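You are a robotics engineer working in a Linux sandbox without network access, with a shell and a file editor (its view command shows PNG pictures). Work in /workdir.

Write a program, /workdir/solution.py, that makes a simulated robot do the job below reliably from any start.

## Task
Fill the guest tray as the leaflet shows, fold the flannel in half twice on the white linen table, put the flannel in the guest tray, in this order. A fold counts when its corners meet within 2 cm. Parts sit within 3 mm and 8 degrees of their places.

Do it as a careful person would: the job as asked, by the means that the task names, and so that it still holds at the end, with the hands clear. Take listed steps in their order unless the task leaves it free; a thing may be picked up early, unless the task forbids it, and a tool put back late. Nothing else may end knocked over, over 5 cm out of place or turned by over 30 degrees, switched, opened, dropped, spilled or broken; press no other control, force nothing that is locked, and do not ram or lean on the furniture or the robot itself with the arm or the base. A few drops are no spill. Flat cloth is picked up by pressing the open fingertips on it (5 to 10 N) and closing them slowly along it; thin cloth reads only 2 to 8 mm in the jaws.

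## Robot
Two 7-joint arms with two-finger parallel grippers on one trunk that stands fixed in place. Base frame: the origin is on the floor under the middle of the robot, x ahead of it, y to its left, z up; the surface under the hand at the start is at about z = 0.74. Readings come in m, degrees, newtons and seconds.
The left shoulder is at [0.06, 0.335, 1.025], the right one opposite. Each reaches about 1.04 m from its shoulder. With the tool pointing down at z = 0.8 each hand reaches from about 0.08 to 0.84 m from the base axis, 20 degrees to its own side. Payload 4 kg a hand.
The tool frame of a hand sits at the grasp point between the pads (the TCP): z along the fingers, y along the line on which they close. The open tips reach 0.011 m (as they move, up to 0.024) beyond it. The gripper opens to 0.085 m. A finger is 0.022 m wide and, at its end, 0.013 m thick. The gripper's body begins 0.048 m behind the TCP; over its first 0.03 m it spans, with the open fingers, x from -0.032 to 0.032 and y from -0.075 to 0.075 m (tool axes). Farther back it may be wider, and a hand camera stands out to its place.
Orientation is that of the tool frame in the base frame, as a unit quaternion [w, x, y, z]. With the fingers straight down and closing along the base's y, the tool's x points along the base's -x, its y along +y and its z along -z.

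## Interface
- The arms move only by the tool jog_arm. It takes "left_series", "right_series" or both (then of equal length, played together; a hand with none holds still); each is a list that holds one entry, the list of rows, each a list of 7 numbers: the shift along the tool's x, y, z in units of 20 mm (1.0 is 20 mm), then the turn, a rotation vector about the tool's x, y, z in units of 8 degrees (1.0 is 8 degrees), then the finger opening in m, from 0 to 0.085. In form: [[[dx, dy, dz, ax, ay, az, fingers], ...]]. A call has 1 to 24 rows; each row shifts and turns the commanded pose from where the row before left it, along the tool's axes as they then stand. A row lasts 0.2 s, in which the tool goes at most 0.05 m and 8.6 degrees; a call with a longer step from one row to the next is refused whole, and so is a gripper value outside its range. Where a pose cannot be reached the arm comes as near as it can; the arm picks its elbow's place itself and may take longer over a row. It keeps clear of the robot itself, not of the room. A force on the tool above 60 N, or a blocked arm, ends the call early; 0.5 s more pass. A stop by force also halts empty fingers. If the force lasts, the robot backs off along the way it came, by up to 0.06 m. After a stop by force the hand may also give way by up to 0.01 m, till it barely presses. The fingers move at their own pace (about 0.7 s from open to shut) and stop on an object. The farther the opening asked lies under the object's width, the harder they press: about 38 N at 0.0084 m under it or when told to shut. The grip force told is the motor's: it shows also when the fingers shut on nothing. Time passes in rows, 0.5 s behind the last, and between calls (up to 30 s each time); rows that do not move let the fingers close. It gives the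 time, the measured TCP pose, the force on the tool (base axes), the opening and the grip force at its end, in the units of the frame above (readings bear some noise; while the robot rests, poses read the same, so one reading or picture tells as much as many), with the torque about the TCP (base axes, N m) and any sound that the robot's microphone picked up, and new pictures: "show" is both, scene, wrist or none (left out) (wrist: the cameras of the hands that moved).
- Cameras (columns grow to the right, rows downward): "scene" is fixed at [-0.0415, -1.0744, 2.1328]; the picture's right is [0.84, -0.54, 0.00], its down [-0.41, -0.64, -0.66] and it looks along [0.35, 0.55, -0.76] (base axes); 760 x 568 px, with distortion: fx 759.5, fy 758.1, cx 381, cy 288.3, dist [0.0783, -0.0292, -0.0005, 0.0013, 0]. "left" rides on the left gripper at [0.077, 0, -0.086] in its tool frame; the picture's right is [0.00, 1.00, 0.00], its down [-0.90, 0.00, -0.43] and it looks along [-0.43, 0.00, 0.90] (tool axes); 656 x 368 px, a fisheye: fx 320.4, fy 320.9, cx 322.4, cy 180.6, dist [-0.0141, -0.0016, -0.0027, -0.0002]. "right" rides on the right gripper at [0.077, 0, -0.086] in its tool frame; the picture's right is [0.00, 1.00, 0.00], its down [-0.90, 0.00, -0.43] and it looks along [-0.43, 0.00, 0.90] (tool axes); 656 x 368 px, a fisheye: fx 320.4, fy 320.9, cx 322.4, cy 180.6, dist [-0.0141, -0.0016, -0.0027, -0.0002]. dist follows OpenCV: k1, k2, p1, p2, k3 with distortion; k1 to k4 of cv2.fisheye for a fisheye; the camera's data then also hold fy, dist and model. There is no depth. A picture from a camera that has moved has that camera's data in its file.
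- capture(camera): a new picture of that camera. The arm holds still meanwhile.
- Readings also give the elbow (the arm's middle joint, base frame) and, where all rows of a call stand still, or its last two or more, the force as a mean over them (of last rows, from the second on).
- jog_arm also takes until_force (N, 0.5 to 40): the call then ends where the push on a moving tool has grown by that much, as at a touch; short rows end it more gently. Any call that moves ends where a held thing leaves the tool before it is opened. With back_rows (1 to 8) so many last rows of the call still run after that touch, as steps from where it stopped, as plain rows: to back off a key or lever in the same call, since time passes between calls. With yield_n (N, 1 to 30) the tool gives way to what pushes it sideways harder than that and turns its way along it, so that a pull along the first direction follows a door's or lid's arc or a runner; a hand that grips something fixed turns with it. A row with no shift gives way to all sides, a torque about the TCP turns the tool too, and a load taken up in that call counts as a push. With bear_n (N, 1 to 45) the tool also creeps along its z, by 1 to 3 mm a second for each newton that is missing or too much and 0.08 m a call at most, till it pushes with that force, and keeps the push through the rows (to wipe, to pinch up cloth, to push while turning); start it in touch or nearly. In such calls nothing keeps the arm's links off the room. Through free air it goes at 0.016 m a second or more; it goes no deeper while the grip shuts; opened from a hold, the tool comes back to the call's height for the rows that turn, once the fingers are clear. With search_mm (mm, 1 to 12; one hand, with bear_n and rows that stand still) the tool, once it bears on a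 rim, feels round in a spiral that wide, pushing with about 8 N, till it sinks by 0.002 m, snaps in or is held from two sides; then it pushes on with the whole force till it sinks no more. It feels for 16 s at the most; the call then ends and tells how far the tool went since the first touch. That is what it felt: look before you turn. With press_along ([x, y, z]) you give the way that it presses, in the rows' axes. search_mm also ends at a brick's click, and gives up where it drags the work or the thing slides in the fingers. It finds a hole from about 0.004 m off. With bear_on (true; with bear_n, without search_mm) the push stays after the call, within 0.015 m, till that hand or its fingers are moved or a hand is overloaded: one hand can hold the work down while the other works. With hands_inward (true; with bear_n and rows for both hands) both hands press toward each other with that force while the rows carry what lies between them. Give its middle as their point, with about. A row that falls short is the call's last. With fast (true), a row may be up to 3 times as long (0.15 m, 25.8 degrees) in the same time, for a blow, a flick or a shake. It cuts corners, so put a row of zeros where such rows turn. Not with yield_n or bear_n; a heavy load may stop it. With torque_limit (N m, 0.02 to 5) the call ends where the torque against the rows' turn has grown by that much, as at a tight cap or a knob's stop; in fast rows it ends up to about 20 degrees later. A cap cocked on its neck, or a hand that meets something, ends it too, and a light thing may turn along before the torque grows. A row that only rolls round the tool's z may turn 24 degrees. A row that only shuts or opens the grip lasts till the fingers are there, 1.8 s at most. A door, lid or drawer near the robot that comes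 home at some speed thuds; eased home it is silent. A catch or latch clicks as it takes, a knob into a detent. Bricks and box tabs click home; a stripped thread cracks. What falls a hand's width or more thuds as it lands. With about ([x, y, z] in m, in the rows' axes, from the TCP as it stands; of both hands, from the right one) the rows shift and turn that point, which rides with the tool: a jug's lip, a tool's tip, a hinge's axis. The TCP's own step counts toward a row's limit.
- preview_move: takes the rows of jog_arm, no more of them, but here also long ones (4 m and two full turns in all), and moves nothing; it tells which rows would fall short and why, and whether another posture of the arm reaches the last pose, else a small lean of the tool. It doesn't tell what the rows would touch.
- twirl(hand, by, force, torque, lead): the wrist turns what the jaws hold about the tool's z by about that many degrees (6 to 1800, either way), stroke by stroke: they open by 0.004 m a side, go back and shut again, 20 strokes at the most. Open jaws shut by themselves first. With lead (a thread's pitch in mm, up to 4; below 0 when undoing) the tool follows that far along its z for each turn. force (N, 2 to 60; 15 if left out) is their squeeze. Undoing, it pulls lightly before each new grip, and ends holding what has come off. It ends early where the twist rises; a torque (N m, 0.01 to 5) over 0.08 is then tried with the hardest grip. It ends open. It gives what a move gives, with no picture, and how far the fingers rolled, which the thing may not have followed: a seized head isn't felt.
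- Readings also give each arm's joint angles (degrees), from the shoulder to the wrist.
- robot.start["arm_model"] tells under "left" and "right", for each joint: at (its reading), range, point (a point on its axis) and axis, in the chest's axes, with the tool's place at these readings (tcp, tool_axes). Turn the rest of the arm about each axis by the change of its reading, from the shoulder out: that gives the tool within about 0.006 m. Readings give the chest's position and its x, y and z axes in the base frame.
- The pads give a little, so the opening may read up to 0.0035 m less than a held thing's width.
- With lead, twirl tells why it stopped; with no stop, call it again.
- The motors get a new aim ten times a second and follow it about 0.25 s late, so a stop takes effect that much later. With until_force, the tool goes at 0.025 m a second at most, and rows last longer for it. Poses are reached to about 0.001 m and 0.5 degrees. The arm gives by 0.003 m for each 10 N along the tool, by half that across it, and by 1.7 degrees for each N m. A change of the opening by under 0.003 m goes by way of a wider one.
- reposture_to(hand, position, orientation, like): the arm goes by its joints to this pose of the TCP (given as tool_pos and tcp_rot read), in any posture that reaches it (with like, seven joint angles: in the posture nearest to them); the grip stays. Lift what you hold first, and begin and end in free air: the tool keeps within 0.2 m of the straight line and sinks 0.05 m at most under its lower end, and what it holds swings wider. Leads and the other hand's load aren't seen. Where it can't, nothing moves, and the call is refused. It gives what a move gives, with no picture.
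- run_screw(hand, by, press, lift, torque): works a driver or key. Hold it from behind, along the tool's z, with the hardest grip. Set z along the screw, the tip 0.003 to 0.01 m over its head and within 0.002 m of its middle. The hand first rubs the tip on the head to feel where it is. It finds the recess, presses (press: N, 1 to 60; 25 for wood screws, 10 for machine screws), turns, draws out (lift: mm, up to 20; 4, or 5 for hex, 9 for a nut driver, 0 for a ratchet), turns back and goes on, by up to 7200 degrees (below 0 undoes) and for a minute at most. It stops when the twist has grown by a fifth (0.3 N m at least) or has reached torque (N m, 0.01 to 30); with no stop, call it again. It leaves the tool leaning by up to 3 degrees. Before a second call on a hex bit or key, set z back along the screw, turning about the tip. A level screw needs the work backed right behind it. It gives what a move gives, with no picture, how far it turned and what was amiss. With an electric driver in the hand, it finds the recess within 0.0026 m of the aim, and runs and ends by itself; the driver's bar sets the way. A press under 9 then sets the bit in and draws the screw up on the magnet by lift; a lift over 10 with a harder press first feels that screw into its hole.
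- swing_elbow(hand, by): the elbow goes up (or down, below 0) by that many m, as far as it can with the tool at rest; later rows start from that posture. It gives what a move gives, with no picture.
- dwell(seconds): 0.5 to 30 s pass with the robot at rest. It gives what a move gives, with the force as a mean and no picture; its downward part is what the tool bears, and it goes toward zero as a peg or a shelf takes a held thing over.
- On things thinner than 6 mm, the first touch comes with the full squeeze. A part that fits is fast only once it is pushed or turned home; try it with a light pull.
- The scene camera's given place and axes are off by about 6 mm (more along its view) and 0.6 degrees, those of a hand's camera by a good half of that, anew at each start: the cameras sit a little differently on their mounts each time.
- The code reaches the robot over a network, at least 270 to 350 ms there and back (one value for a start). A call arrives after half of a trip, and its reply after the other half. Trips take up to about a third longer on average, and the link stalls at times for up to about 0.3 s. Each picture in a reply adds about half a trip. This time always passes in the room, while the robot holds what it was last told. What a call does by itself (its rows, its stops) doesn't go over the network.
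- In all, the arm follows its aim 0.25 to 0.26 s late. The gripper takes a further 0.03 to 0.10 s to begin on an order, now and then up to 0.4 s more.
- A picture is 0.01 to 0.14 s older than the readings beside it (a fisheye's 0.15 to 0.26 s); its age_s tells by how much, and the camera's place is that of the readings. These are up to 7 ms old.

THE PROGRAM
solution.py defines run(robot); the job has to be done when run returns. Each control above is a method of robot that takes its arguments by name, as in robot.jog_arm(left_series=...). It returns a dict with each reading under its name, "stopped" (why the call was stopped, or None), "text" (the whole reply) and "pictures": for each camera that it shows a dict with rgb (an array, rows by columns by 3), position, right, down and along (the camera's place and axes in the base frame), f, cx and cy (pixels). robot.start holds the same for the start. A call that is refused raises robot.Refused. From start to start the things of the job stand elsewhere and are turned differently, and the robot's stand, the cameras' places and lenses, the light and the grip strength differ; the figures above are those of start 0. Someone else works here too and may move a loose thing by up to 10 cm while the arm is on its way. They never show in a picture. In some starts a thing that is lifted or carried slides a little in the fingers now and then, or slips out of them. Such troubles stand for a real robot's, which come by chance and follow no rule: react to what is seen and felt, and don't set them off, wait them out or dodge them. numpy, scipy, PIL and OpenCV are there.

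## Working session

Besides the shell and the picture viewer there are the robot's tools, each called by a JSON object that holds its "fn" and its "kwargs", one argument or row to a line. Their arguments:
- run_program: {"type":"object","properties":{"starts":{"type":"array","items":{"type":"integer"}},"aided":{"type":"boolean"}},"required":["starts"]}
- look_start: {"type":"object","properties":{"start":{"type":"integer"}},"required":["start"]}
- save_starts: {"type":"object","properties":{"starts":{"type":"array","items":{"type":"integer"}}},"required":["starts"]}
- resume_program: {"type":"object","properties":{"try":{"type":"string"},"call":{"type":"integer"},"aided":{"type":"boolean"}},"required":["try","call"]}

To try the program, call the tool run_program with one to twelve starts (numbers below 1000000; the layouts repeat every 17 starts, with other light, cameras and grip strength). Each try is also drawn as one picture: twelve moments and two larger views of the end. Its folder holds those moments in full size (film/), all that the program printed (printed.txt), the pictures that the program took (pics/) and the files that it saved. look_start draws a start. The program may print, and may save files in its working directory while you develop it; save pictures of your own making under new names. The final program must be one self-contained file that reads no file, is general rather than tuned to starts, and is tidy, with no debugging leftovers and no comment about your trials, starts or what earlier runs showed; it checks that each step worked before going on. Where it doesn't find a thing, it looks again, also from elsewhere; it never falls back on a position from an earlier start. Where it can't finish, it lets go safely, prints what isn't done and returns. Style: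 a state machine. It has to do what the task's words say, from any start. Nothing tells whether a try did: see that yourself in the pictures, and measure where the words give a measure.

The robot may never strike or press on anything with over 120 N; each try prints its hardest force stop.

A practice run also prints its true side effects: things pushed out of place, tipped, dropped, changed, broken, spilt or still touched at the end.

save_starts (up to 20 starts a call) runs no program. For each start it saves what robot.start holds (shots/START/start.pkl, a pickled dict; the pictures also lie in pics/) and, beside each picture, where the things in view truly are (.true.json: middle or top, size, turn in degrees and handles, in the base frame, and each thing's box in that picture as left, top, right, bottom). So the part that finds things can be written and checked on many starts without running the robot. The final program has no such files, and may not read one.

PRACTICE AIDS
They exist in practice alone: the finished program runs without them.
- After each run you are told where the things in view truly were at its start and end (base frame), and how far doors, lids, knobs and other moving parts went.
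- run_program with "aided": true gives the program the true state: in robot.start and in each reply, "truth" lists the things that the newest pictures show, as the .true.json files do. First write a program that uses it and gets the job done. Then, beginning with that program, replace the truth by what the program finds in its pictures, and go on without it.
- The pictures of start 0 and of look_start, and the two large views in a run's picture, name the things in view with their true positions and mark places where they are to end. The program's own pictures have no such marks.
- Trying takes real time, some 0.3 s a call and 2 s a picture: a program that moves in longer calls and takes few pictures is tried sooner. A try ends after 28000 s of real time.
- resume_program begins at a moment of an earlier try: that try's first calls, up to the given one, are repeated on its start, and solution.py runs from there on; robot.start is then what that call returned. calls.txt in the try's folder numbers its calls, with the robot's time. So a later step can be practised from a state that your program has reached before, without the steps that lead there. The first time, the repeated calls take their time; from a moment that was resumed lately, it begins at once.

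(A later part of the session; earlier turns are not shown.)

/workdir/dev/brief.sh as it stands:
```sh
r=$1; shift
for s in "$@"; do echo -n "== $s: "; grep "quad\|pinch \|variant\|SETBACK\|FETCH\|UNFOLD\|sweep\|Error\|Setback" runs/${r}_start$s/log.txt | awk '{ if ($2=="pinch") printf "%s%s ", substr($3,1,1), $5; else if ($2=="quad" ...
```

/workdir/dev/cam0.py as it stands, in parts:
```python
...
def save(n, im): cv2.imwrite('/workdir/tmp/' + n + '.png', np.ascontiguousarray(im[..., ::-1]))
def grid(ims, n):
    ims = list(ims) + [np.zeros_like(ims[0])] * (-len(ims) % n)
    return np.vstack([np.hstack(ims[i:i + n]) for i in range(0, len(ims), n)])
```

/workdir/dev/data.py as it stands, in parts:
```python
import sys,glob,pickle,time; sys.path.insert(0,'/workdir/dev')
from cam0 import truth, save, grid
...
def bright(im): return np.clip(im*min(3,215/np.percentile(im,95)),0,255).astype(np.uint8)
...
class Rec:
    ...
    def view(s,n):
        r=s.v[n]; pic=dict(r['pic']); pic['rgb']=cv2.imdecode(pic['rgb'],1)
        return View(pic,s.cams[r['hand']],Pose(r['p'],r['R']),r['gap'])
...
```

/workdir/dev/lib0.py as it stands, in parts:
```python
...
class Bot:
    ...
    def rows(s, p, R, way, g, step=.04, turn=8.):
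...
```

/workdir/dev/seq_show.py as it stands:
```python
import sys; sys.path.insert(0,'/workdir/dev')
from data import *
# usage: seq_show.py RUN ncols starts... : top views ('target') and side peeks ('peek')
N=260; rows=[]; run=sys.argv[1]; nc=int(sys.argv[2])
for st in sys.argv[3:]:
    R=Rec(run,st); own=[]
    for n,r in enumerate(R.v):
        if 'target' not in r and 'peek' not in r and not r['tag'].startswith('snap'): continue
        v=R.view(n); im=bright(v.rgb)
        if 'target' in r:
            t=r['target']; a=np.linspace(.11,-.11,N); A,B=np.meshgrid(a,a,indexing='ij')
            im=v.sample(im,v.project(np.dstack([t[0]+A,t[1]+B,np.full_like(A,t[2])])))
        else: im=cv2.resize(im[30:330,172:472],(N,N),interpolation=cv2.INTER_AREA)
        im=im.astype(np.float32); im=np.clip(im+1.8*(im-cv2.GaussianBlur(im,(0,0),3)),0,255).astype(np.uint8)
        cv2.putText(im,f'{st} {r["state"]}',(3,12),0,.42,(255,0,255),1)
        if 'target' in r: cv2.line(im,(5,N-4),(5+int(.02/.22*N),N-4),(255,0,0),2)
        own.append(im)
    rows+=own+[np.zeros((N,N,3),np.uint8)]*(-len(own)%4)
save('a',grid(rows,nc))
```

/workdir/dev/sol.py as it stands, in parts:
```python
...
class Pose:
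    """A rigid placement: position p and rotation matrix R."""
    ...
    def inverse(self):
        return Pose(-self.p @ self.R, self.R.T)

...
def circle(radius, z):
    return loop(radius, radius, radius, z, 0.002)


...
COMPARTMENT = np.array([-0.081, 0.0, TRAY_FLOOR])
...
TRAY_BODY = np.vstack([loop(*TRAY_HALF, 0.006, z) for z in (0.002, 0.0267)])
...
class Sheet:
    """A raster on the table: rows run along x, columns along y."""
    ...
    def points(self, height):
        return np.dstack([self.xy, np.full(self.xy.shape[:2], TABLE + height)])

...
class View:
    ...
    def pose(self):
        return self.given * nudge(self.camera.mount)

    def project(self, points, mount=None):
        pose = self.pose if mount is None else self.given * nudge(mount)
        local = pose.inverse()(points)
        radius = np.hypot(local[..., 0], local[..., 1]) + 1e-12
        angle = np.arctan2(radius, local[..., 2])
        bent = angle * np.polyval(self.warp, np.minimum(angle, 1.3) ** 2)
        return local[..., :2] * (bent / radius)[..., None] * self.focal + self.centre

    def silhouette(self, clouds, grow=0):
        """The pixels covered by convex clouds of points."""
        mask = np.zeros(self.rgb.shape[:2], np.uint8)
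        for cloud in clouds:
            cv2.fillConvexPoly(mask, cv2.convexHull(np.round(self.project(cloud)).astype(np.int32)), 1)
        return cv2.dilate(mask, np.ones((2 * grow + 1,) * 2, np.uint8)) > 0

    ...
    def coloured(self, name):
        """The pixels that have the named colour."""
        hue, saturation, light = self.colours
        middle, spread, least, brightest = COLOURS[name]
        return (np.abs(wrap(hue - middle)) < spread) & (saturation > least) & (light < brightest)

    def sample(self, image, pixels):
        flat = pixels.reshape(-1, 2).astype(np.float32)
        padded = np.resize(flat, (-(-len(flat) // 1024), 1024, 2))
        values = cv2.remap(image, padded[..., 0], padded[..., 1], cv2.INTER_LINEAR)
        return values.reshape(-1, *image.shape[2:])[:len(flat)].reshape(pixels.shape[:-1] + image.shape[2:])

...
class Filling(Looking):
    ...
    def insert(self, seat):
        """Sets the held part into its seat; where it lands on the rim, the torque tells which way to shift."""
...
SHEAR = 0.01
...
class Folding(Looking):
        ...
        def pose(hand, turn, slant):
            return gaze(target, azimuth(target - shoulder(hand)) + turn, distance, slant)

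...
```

```bash
cd /workdir; sh dev/brief.sh 051 0 4 5 8 10 11 12 14 17 21 22 28; for s in 22 28 11; do echo == $s; sed -n '/STOW call/,$p' runs/051_start$s/log.txt | cut -c1-170 | head -24; done; python3 dev/seq_show.py 051 8 0 4 5 8 10 11 12 14 17 21 22 28
```

```text
== 0: variant 0.007     | q0(a0.45 r17) r7.6 l6.6 q0(a0.96 r9) l3.0 r2.3 q1(268 129 262 129 r3) l15.4 q2(142 138 152 137 r6) l12.1 
== 4: variant 0.007     | q0(a0.46 r22) r2.1 l4.1 q0(a0.96 r7) l3.3 r2.6 q1(268 131 263 131 r4) l8.9 q2(138 143 148 138 r12) l9.9 
== 5: variant 0.01     | q0(a0.43 r18) r2.9 l3.2 q0(a0.96 r9) l6.9 r2.2 q1(268 131 265 128 r4) l14.8 q2(144 136 156 140 r9) l13.3 
== 8: variant 0.013     | q0(a0.45 r20) r2.7 l7.3 q0(a0.95 r8) l3.3 r1.9 q1(262 130 271 131 r4) l7.9 q2(132 143 145 140 r7) l9.5 
== 10: variant 0.013     | q0(a0.43 r21) r3.5 l3.8 q0(a0.97 r6) l3.9 r3.3 q1(267 130 268 129 r6) l8.3 q2(135 133 148 140 r8) l11.7 
== 11: variant 0.007     | q0(a0.45 r20) r3.7 l3.6 q0(a0.96 r8) l7.7 r2.8 q1(264 131 272 131 r7) l9.0 q2(137 143 143 143 r10) l12.8 
== 12: variant 0.01     | q0(a0.44 r24) r3.0 l3.4 q0(a0.96 r11) l5.2 r3.1 q1(267 131 270 129 r6) l16.3 q2(136 141 146 132 r5) l16.2 
== 14: variant 0.01     | q0(a0.46 r24) r3.2 l2.9 q0(a0.96 r8) l3.6 r2.3 q1(266 128 271 131 r4) l8.8 q2(134 138 147 136 r4) l12.1 
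== 17: variant 0.01     | q0(a0.45 r18) r3.7 l4.0 q0(a0.96 r11) l4.0 r3.1 q1(268 130 265 129 r5) l10.8 q2(134 141 152 141 r13) l12.3 
== 21: variant 0.013     | q0(a0.46 r22) r3.3 l3.5 q0(a0.96 r9) l3.0 r5.4 q1(267 130 269 131 r7) l12.0 q2(135 142 144 140 r10) l9.9 
== 22: variant 0.013     | q0(a0.43 r18) r3.3 l3.8 q0(a0.96 r8) l3.6 r2.9 q1(265 130 268 129 r4) l7.2 q2(134 144 144 135 r6) l8.8 
== 28: variant 0.007     | q0(a0.46 r21) r4.4 l3.8 q0(a0.95 r8) l4.3 r2.4 q1(268 126 264 129 r4) l15.6 q2(137 136 147 140 r6) l9.4 
== 22
 190.8 STOW call 55
 200.2   call 58 the force on the tool change l [637.0 246.1 763.8] F[0.1, -0.8, 2.9] T[0.12, 0.01, -0.01] gap 70.5
 205.6   call 59  l [636.5 273.5 775.2] F[0.1, -2.2, 11.2] T[0.03, 0.03, 0.0] gap 8.8
 205.6   pinch left gap 8.8 tip [636.4 281.7 752.7]
 214.9   call 61  l [699.2 -44.1 806.1] F[1.1, 2.5, 1.7] T[0.14, 0.02, 0.12] gap 8.4
 220.0 INSPECT call 62
 229.8 view 20 right call 64
 239.2 view 21 left call 66
== 28
 256.1 STOW call 70
 265.2   call 73 the force on the tool change l [640.7 206.9 763.8] F[-0.2, 0.1, 2.2] T[0.08, 0.02, 0.0] gap 70.9
 270.5   call 74  l [644.8 234.5 774.2] F[-1.3, -0.8, 11.0] T[0.03, 0.03, -0.02] gap 9.4
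 270.5   pinch left gap 9.4 tip [645.9 242.5 751.6]
 279.6   call 76  l [676.6 -82.0 802.4] F[1.0, 2.3, 2.0] T[0.13, -0.05, 0.07] gap 8.6
 284.3 INSPECT call 77
 294.3 view 21 right call 79
 303.7 view 22 left call 81
== 11
 204.5 STOW call 58
 213.3   call 61 the force on the tool change l [639.4 176.1 763.8] F[-0.6, 0.2, 1.7] T[0.08, 0.03, -0.06] gap 70.4
 218.4   call 62  l [645.2 204.5 770.9] F[-0.4, -2.5, 8.8] T[0.07, 0.01, -0.02] gap 12.8
 218.4   pinch left gap 12.8 tip [645.7 212.6 748.3]
 231.4 INSPECT call 65
 241.2 view 21 right call 67
 250.5 view 22 left call 69
```

View /workdir/tmp/a.png

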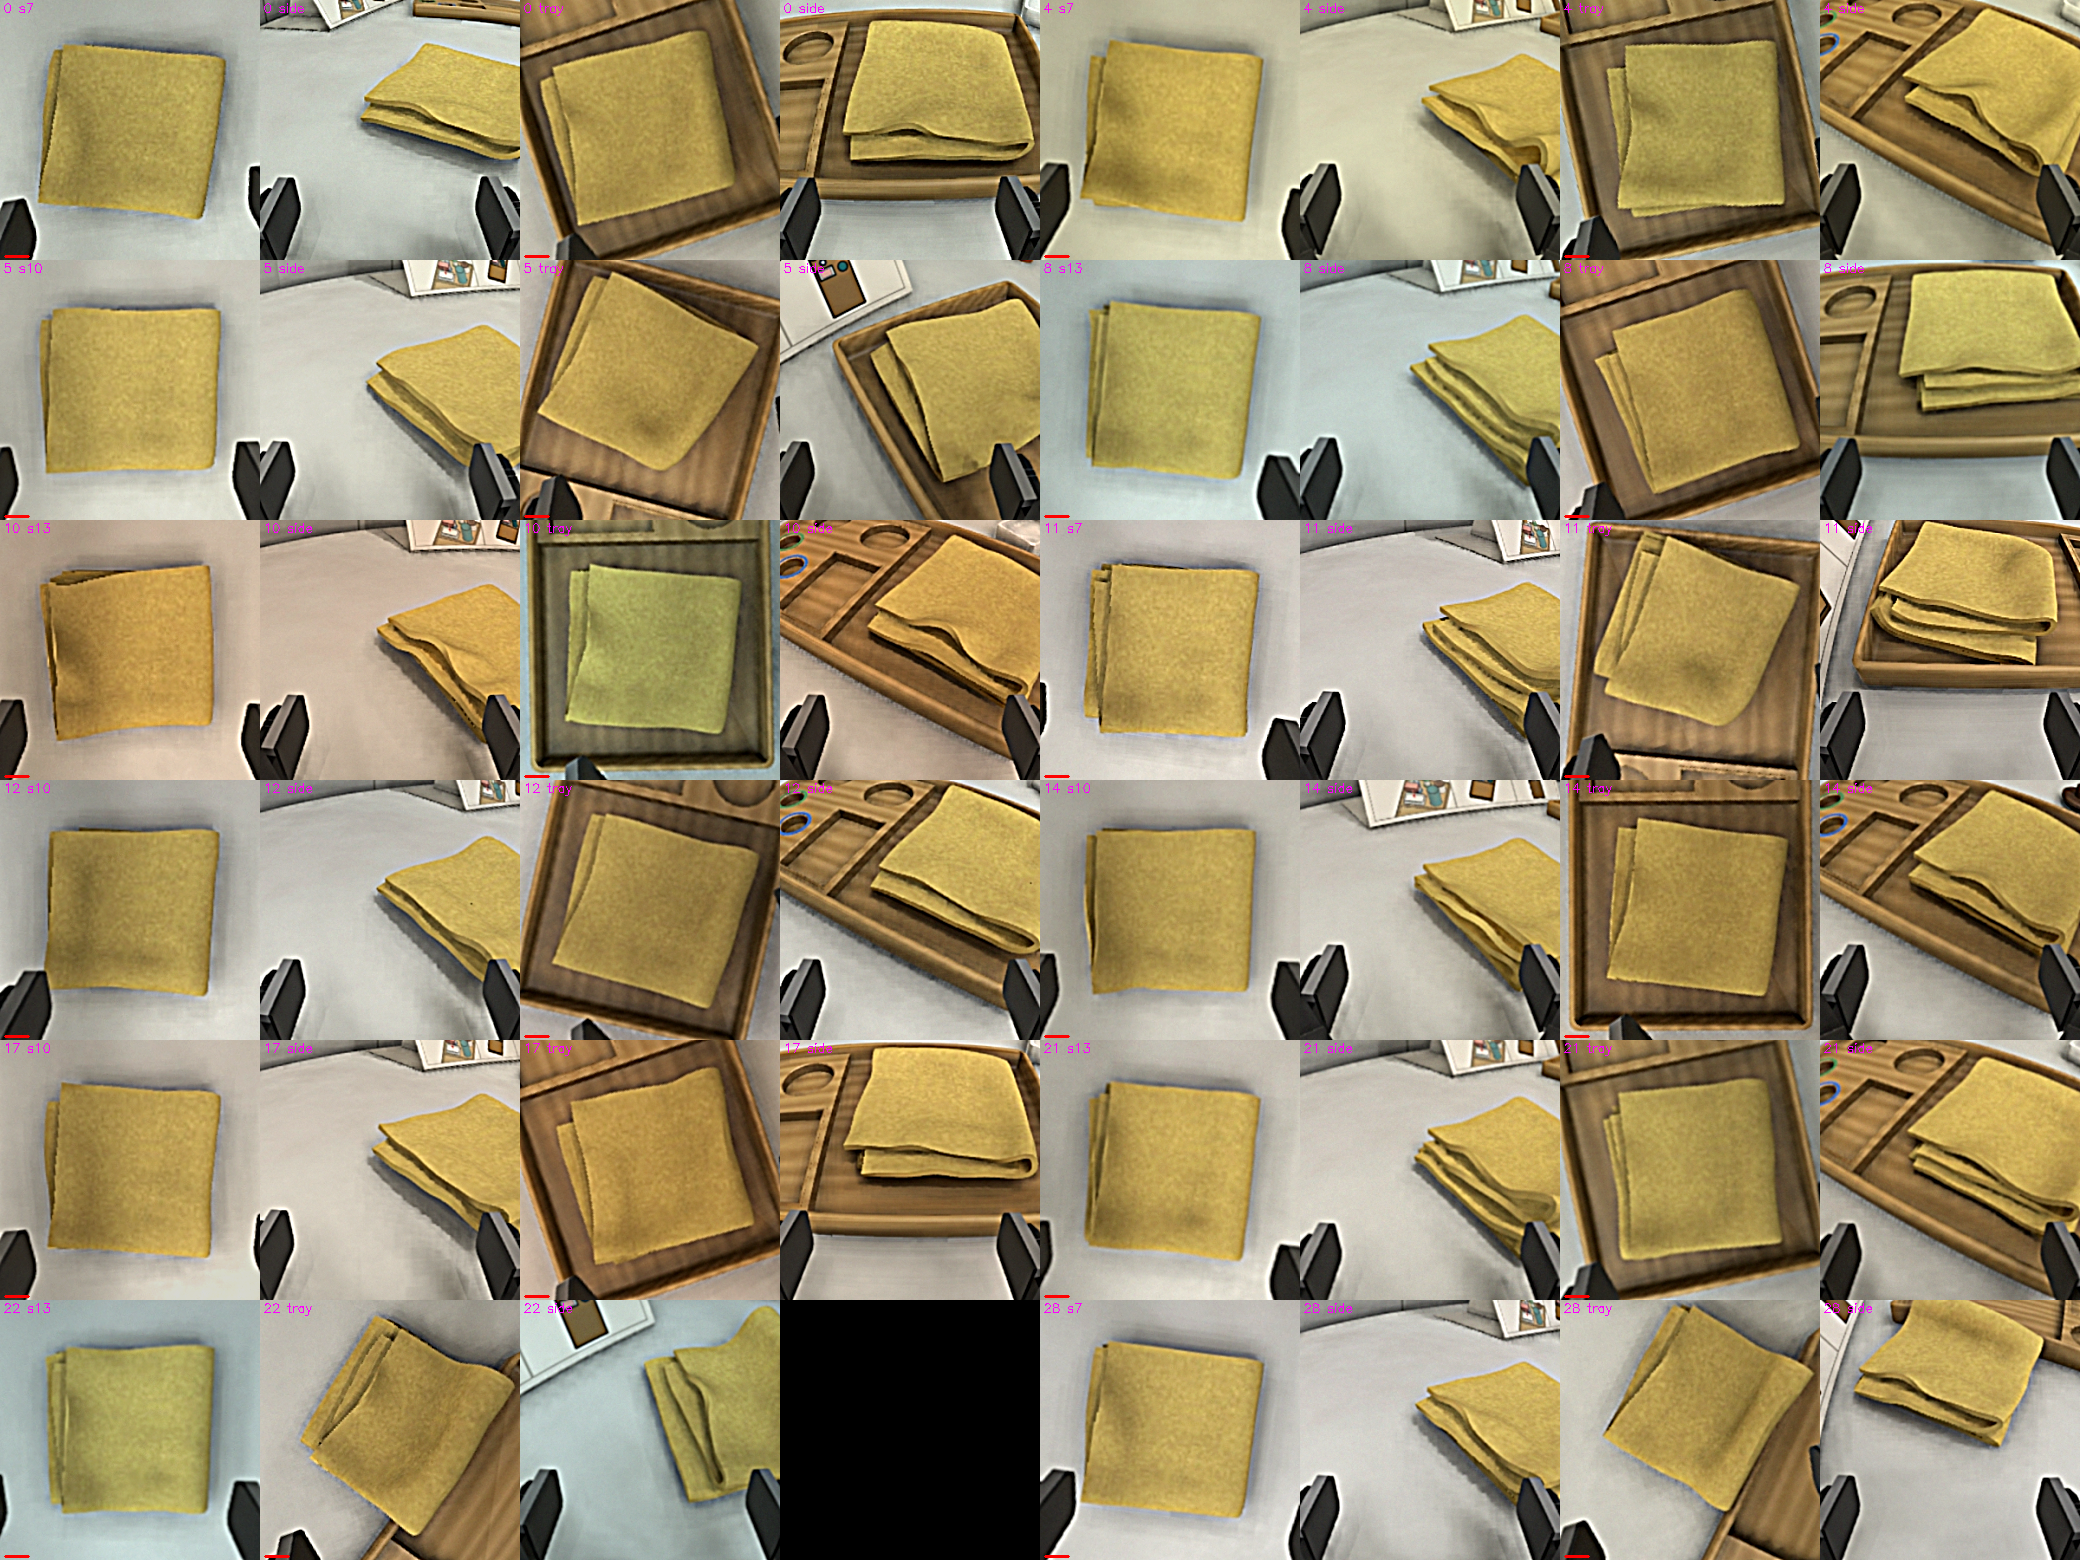

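```bash
cd /workdir
cat > dev/corner_show.py <<'E'
import sys; sys.path.insert(0,'/workdir/dev')
from data import *
# usage: corner_show.py RUN ncols starts... : the open far corner in each top view, 10 mm grid; ticks
N=240; H=.03; rows=[]; run=sys.argv[1]; nc=int(sys.argv[2])
for st in sys.argv[3:]:
    R=Rec(run,st); side=1
    for n,r in enumerate(R.v):
        if 'target' not in r: continue
        v=R.view(n); t=np.array(r['target']); im=bright(v.rgb)
        if r['state']!='tray': side=np.sign(t[1]-r['tray'][0][1])
        a=np.linspace(.12,-.12,240); A,B=np.meshgrid(a,a,indexing='ij'); P=np.dstack([t[0]+A,t[1]+B,np.full_like(A,t[2])])
        hue,sat,light=v.colours; px=v.project(P); h=v.sample(hue,px); s=v.sample(sat,px); l=v.sample(light,px)
        c=np.abs(A)+np.abs(B)<.04; m=(h>np.median(h[c])-5)&(h<100)&(s>.75*np.median(s[c]))
        m=cv2.morphologyEx(m.astype(np.uint8),cv2.MORPH_OPEN,np.ones((7,7),np.uint8)); _,lab=cv2.connectedComponents(m); m=lab==lab[120,120]
        k=np.argmax(np.where(m,A+side*B,-1)); cx,cy=P.reshape(-1,3)[k][:2]-[.008,side*.008]
        a=np.linspace(H,-H,N); A,B=np.meshgrid(a,a,indexing='ij')
        im=v.sample(im,v.project(np.dstack([cx+A,cy+side*B,np.full_like(A,t[2])])))
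        im=im.astype(np.float32); im=np.clip(im+1.5*(im-cv2.GaussianBlur(im,(0,0),7)),0,255).astype(np.uint8)
        for g in range(0,N,40):
            for q in range(0,N,40): cv2.circle(im,(g,q),1,(255,0,0),-1)
        d=(np.array([cx,cy])-v.pose.p[:2])/(v.pose.p[2]-t[2])*.01   # where a point 10 mm lower truly is, relative to where it shows
        cv2.arrowedLine(im,(200,220),(int(200-side*d[1]*4000),int(220-d[0]*4000)),(0,0,255),1)
        cv2.putText(im,f'{st} {r["state"]}',(3,12),0,.45,(255,0,255),1); rows.append(im)
save('a',grid(rows,nc))
E
python3 dev/corner_show.py 051 6 0 4 11 28 5 12 14 17 8 10 21 22
```

```text
(no output)
```

View /workdir/tmp/a.png

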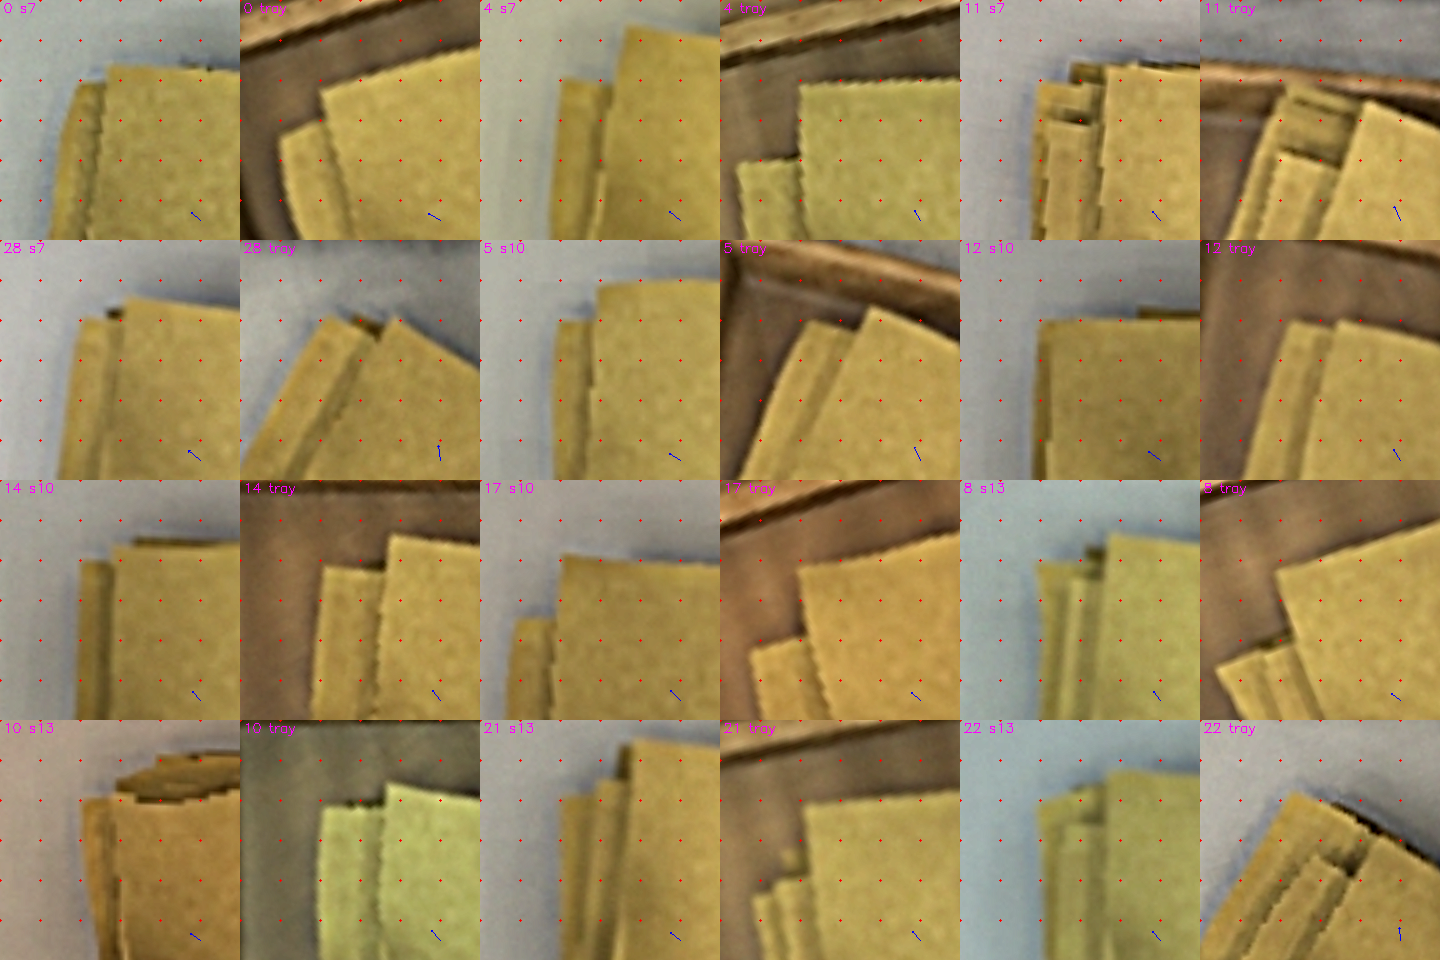

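```bash
cd /workdir
cat > tmp/t32.py <<'E'
import sys; sys.path.insert(0,'dev')
from data import *
ims=[]
for st in (0,4,5,8,10,11,12,14,17,21,22,28):
    R=Rec('051',st)
    for n,r in enumerate(R.v):
        if r['state']!='tray': continue
        v=R.view(n); T=Pose(*r['tray']); c=T(COMPARTMENT); sh=Sheet(c-.14,c+.14,.0015); px=v.project(sh.points(.015))
        hue,sat,light=[v.sample(a,px) for a in v.colours]; d=np.linalg.norm(sh.xy-c[:2],axis=-1); loc=np.abs(T.inverse()(sh.points(.015))-COMPARTMENT)[...,:2].max(-1)
        a=d<.04; b=(loc>.086)&(loc<.099)
        print(st,'cloth',*[np.percentile(q[a],[2,50,98]).round(2) for q in (hue,sat,light)],'wood',*[np.percentile(q[b],[10,50,90]).round(2) for q in (hue,sat,light)])
        ims.append(np.dstack([np.clip((hue-55)*8,0,255)]*3).astype(np.uint8)[::-1,::-1]); ims.append(np.dstack([v.sample(v.coloured('yellow').astype(np.uint8),px)*255]*3)[::-1,::-1])
save('a',grid(ims,8))
E
python3 tmp/t32.py
```

```text
0 cloth [71.35 72.93 74.38] [0.56 0.58 0.59] [0.65 0.69 0.72] wood [60.25 61.6  62.85] [0.4  0.57 0.74] [0.18 0.33 0.48]
4 cloth [73.44 74.83 75.91] [0.55 0.56 0.59] [0.6  0.68 0.72] wood [60.9  62.13 63.86] [0.41 0.57 0.71] [0.19 0.32 0.48]
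5 cloth [71.73 74.1  75.15] [0.56 0.58 0.61] [0.55 0.67 0.73] wood [59.47 61.24 62.75] [0.41 0.57 0.66] [0.26 0.35 0.54]
8 cloth [71.47 73.02 74.6 ] [0.56 0.58 0.6 ] [0.65 0.69 0.75] wood [59.97 61.46 62.81] [0.42 0.58 0.79] [0.18 0.3  0.5 ]
10 cloth [72.01 73.67 75.25] [0.55 0.56 0.58] [0.67 0.73 0.78] wood [60.98 62.48 63.78] [0.41 0.55 0.67] [0.21 0.35 0.51]
11 cloth [70.75 72.19 73.49] [0.56 0.58 0.61] [0.52 0.67 0.74] wood [59.53 61.22 63.14] [0.34 0.5  0.64] [0.25 0.41 0.71]
12 cloth [73.27 74.76 76.44] [0.54 0.56 0.58] [0.6  0.65 0.73] wood [61.13 62.78 64.  ] [0.42 0.57 0.74] [0.18 0.33 0.51]
14 cloth [71.44 73.05 74.58] [0.57 0.59 0.6 ] [0.64 0.67 0.73] wood [60.2 61.7 62.8] [0.46 0.61 0.76] [0.18 0.32 0.5 ]
17 cloth [73.28 74.47 75.4 ] [0.55 0.57 0.59] [0.64 0.7  0.74] wood [59.58 60.97 62.69] [0.43 0.6  0.77] [0.19 0.31 0.49]
21 cloth [71.9  73.44 74.97] [0.56 0.57 0.59] [0.63 0.69 0.74] wood [60.61 61.89 62.98] [0.42 0.57 0.75] [0.18 0.32 0.48]
22 cloth [70.63 72.32 73.75] [0.57 0.6  0.64] [0.54 0.62 0.7 ] wood [ 61.14  72.83 115.96] [0.   0.04 0.57] [0.39 0.68 0.98]
28 cloth [70.77 72.35 73.65] [0.57 0.58 0.63] [0.52 0.66 0.74] wood [-5.73 62.65 80.28] [0.   0.05 0.58] [0.38 0.68 1.  ]
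```

View /workdir/tmp/a.png

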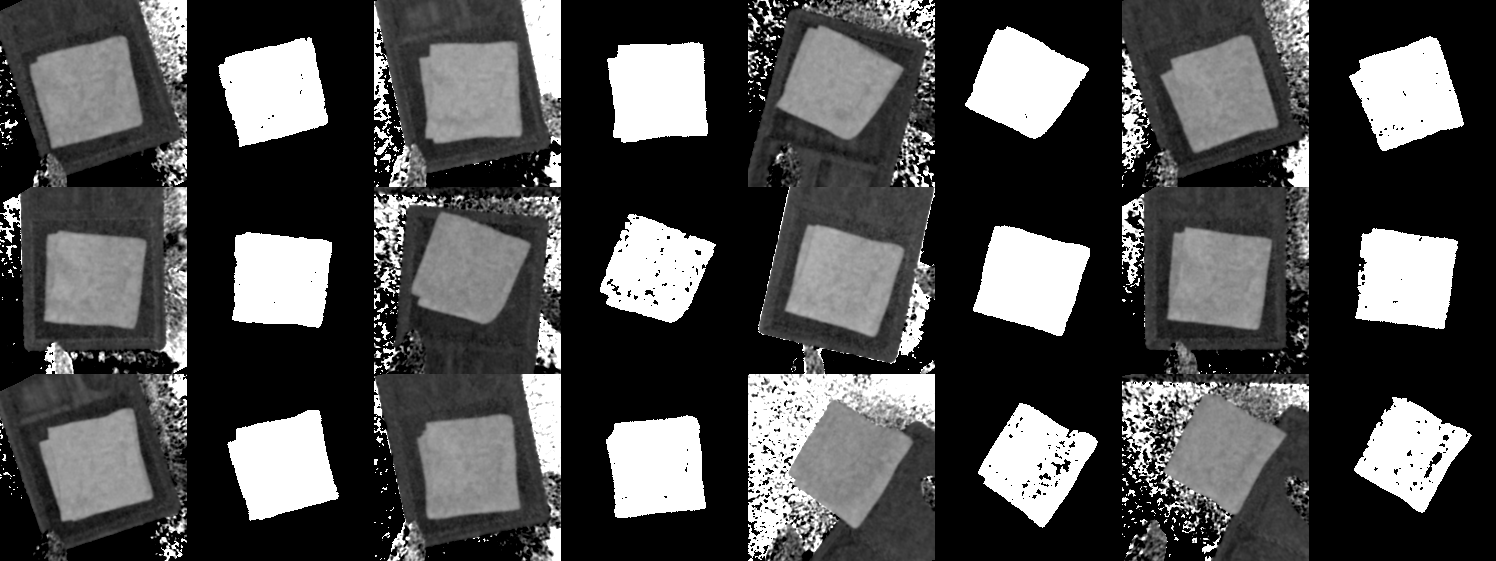

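```bash
cd /workdir; cat > tmp/t33.py <<'E'
import sys; sys.path.insert(0,'dev')
from data import *
out=[]
for d in sorted(glob.glob('runs/037_*')+glob.glob('runs/051_*')+glob.glob('runs/049_*')+glob.glob('runs/043_*')):
    run,st=d.split('/')[1].split('_start')
    try: R=Rec(run,st)
    except Exception: continue
    if R.d['tray'] is None or len(R.v)<12: continue
    T=Pose(*R.d['tray']); w=[]; c=[]
    for n,r in enumerate(R.v):
        if n>3 and 'look_' not in r['tag'] or r['state'] not in ('survey','assess','inspect','top','tray'): continue
        v=R.view(n); hue,sat,light=v.colours; m=v.silhouette([T(TRAY_BODY)])&v.clear&(sat>.3)&(hue>40)&(hue<100)
        if m.sum()>3000 and r['state'] in('survey','assess'): w.append(np.percentile(hue[m],[50,90]))
        m=~v.silhouette([T(TRAY_BODY)],5)&v.clear&(sat>.45)&(hue>64)&(hue<100)
        if m.sum()>4000: c.append(np.percentile(hue[m],[10,50]))
    if w and c: w=np.array(w); c=np.array(c); out.append((w[:,0].max(),w[:,1].max(),c[:,0].min(),c[:,1].min(),c[:,1].max()))
out=np.array(out); print(len(out)); print('wood med max, wood p90 max, cloth p10 min, cloth med min, cloth med max'); print(np.percentile(out,[0,10,50,90,100],axis=0).round(1))
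E
python3 tmp/t33.py
```

```text
37
wood med max, wood p90 max, cloth p10 min, cloth med min, cloth med max
[[61.9 62.7 69.9 71.1 72.6]
 [62.  63.  70.1 71.6 74. ]
 [62.9 64.4 70.6 72.6 74.5]
 [64.  65.2 71.2 73.4 75.3]
 [64.6 65.5 71.5 73.6 77.2]]
```

```bash
cd /workdir; ls -d runs/02[3-6]_* runs/037_* | tr '\n' ' '; echo; for f in runs/02[3-6]_*/log.txt runs/037_*/log.txt; do awk -v f=$f '/  plan /{plan=$3" "$4" "$5} /^ *[0-9.]+ (PICK|PLACE|SPREAD|FOLD|STOW)/{st=$2} /held thing left/&&/call/{print f, $1, st, plan, $0}' $f | cut -c6-200; done; grep -h "shift\|moved by\|someone" runs/037_*/printed.txt | head
```

```text
runs/023_start0 runs/023_start14 runs/023_start2 runs/023_start4 runs/024_start0 runs/024_start1 runs/024_start14 runs/024_start15 runs/024_start3 runs/024_start5 runs/024_start7 runs/024_start8 runs/025_start0 runs/025_start1 runs/025_start3 runs/025_start5 runs/025_start7 runs/025_start8 runs/026_start10 runs/026_start14 runs/026_start8 runs/037_start1 runs/037_start11 runs/037_start13 runs/037_start14 runs/037_start15 runs/037_start16 runs/037_start2 runs/037_start3 runs/037_start4 runs/037_start6 runs/037_start7 runs/037_start9 
023_start4/log.txt 209.3 PLACE jar right price  209.3   call 59 stopped in row 1 (right hand): the held thing left the tool; the commanded pose is now the measured one ('r', '[552.7 -361.2 903.9]
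025_start3/log.txt 346.3 PLACE soap right price  346.3   call 120 the held thing left the tool r [513.9 41.4 803.5] F[0.0, 0.1, -0.8] T[0.0, -0.01, 0.03] gap 26.5
037_start13/log.txt 409.3 SPREAD soap left price  409.3   call 138 the held thing left the tool l [474.5 442.7 788.6] F[0.6, -0.2, -0.3] T[0.02, 0.03, -0.03] gap 0.6 r [522.8 260.9 790.2] F[0.0, 
037_start14/log.txt 325.8 PLACE dish left price  325.8   call 110 the held thing left the tool l [483.5 -12.7 897.6] F[0.6, 1.0, 0.1] T[-0.11, 0.12, -0.01] gap 0.0
037_start4/log.txt 128.5 PICK green bottle right  128.5   call 34 the held thing left the tool r [611.0 -567.4 911.2] F[-0.3, 0.5, 0.8] T[0.0, 0.01, 0.0] gap 19.4
037_start4/log.txt 226.6 PLACE jar right price  226.6   call 69 the held thing left the tool r [548.3 -363.4 906.6] F[-0.5, 1.6, 0.1] T[-0.16, 0.0, -0.09] gap 39.1
```

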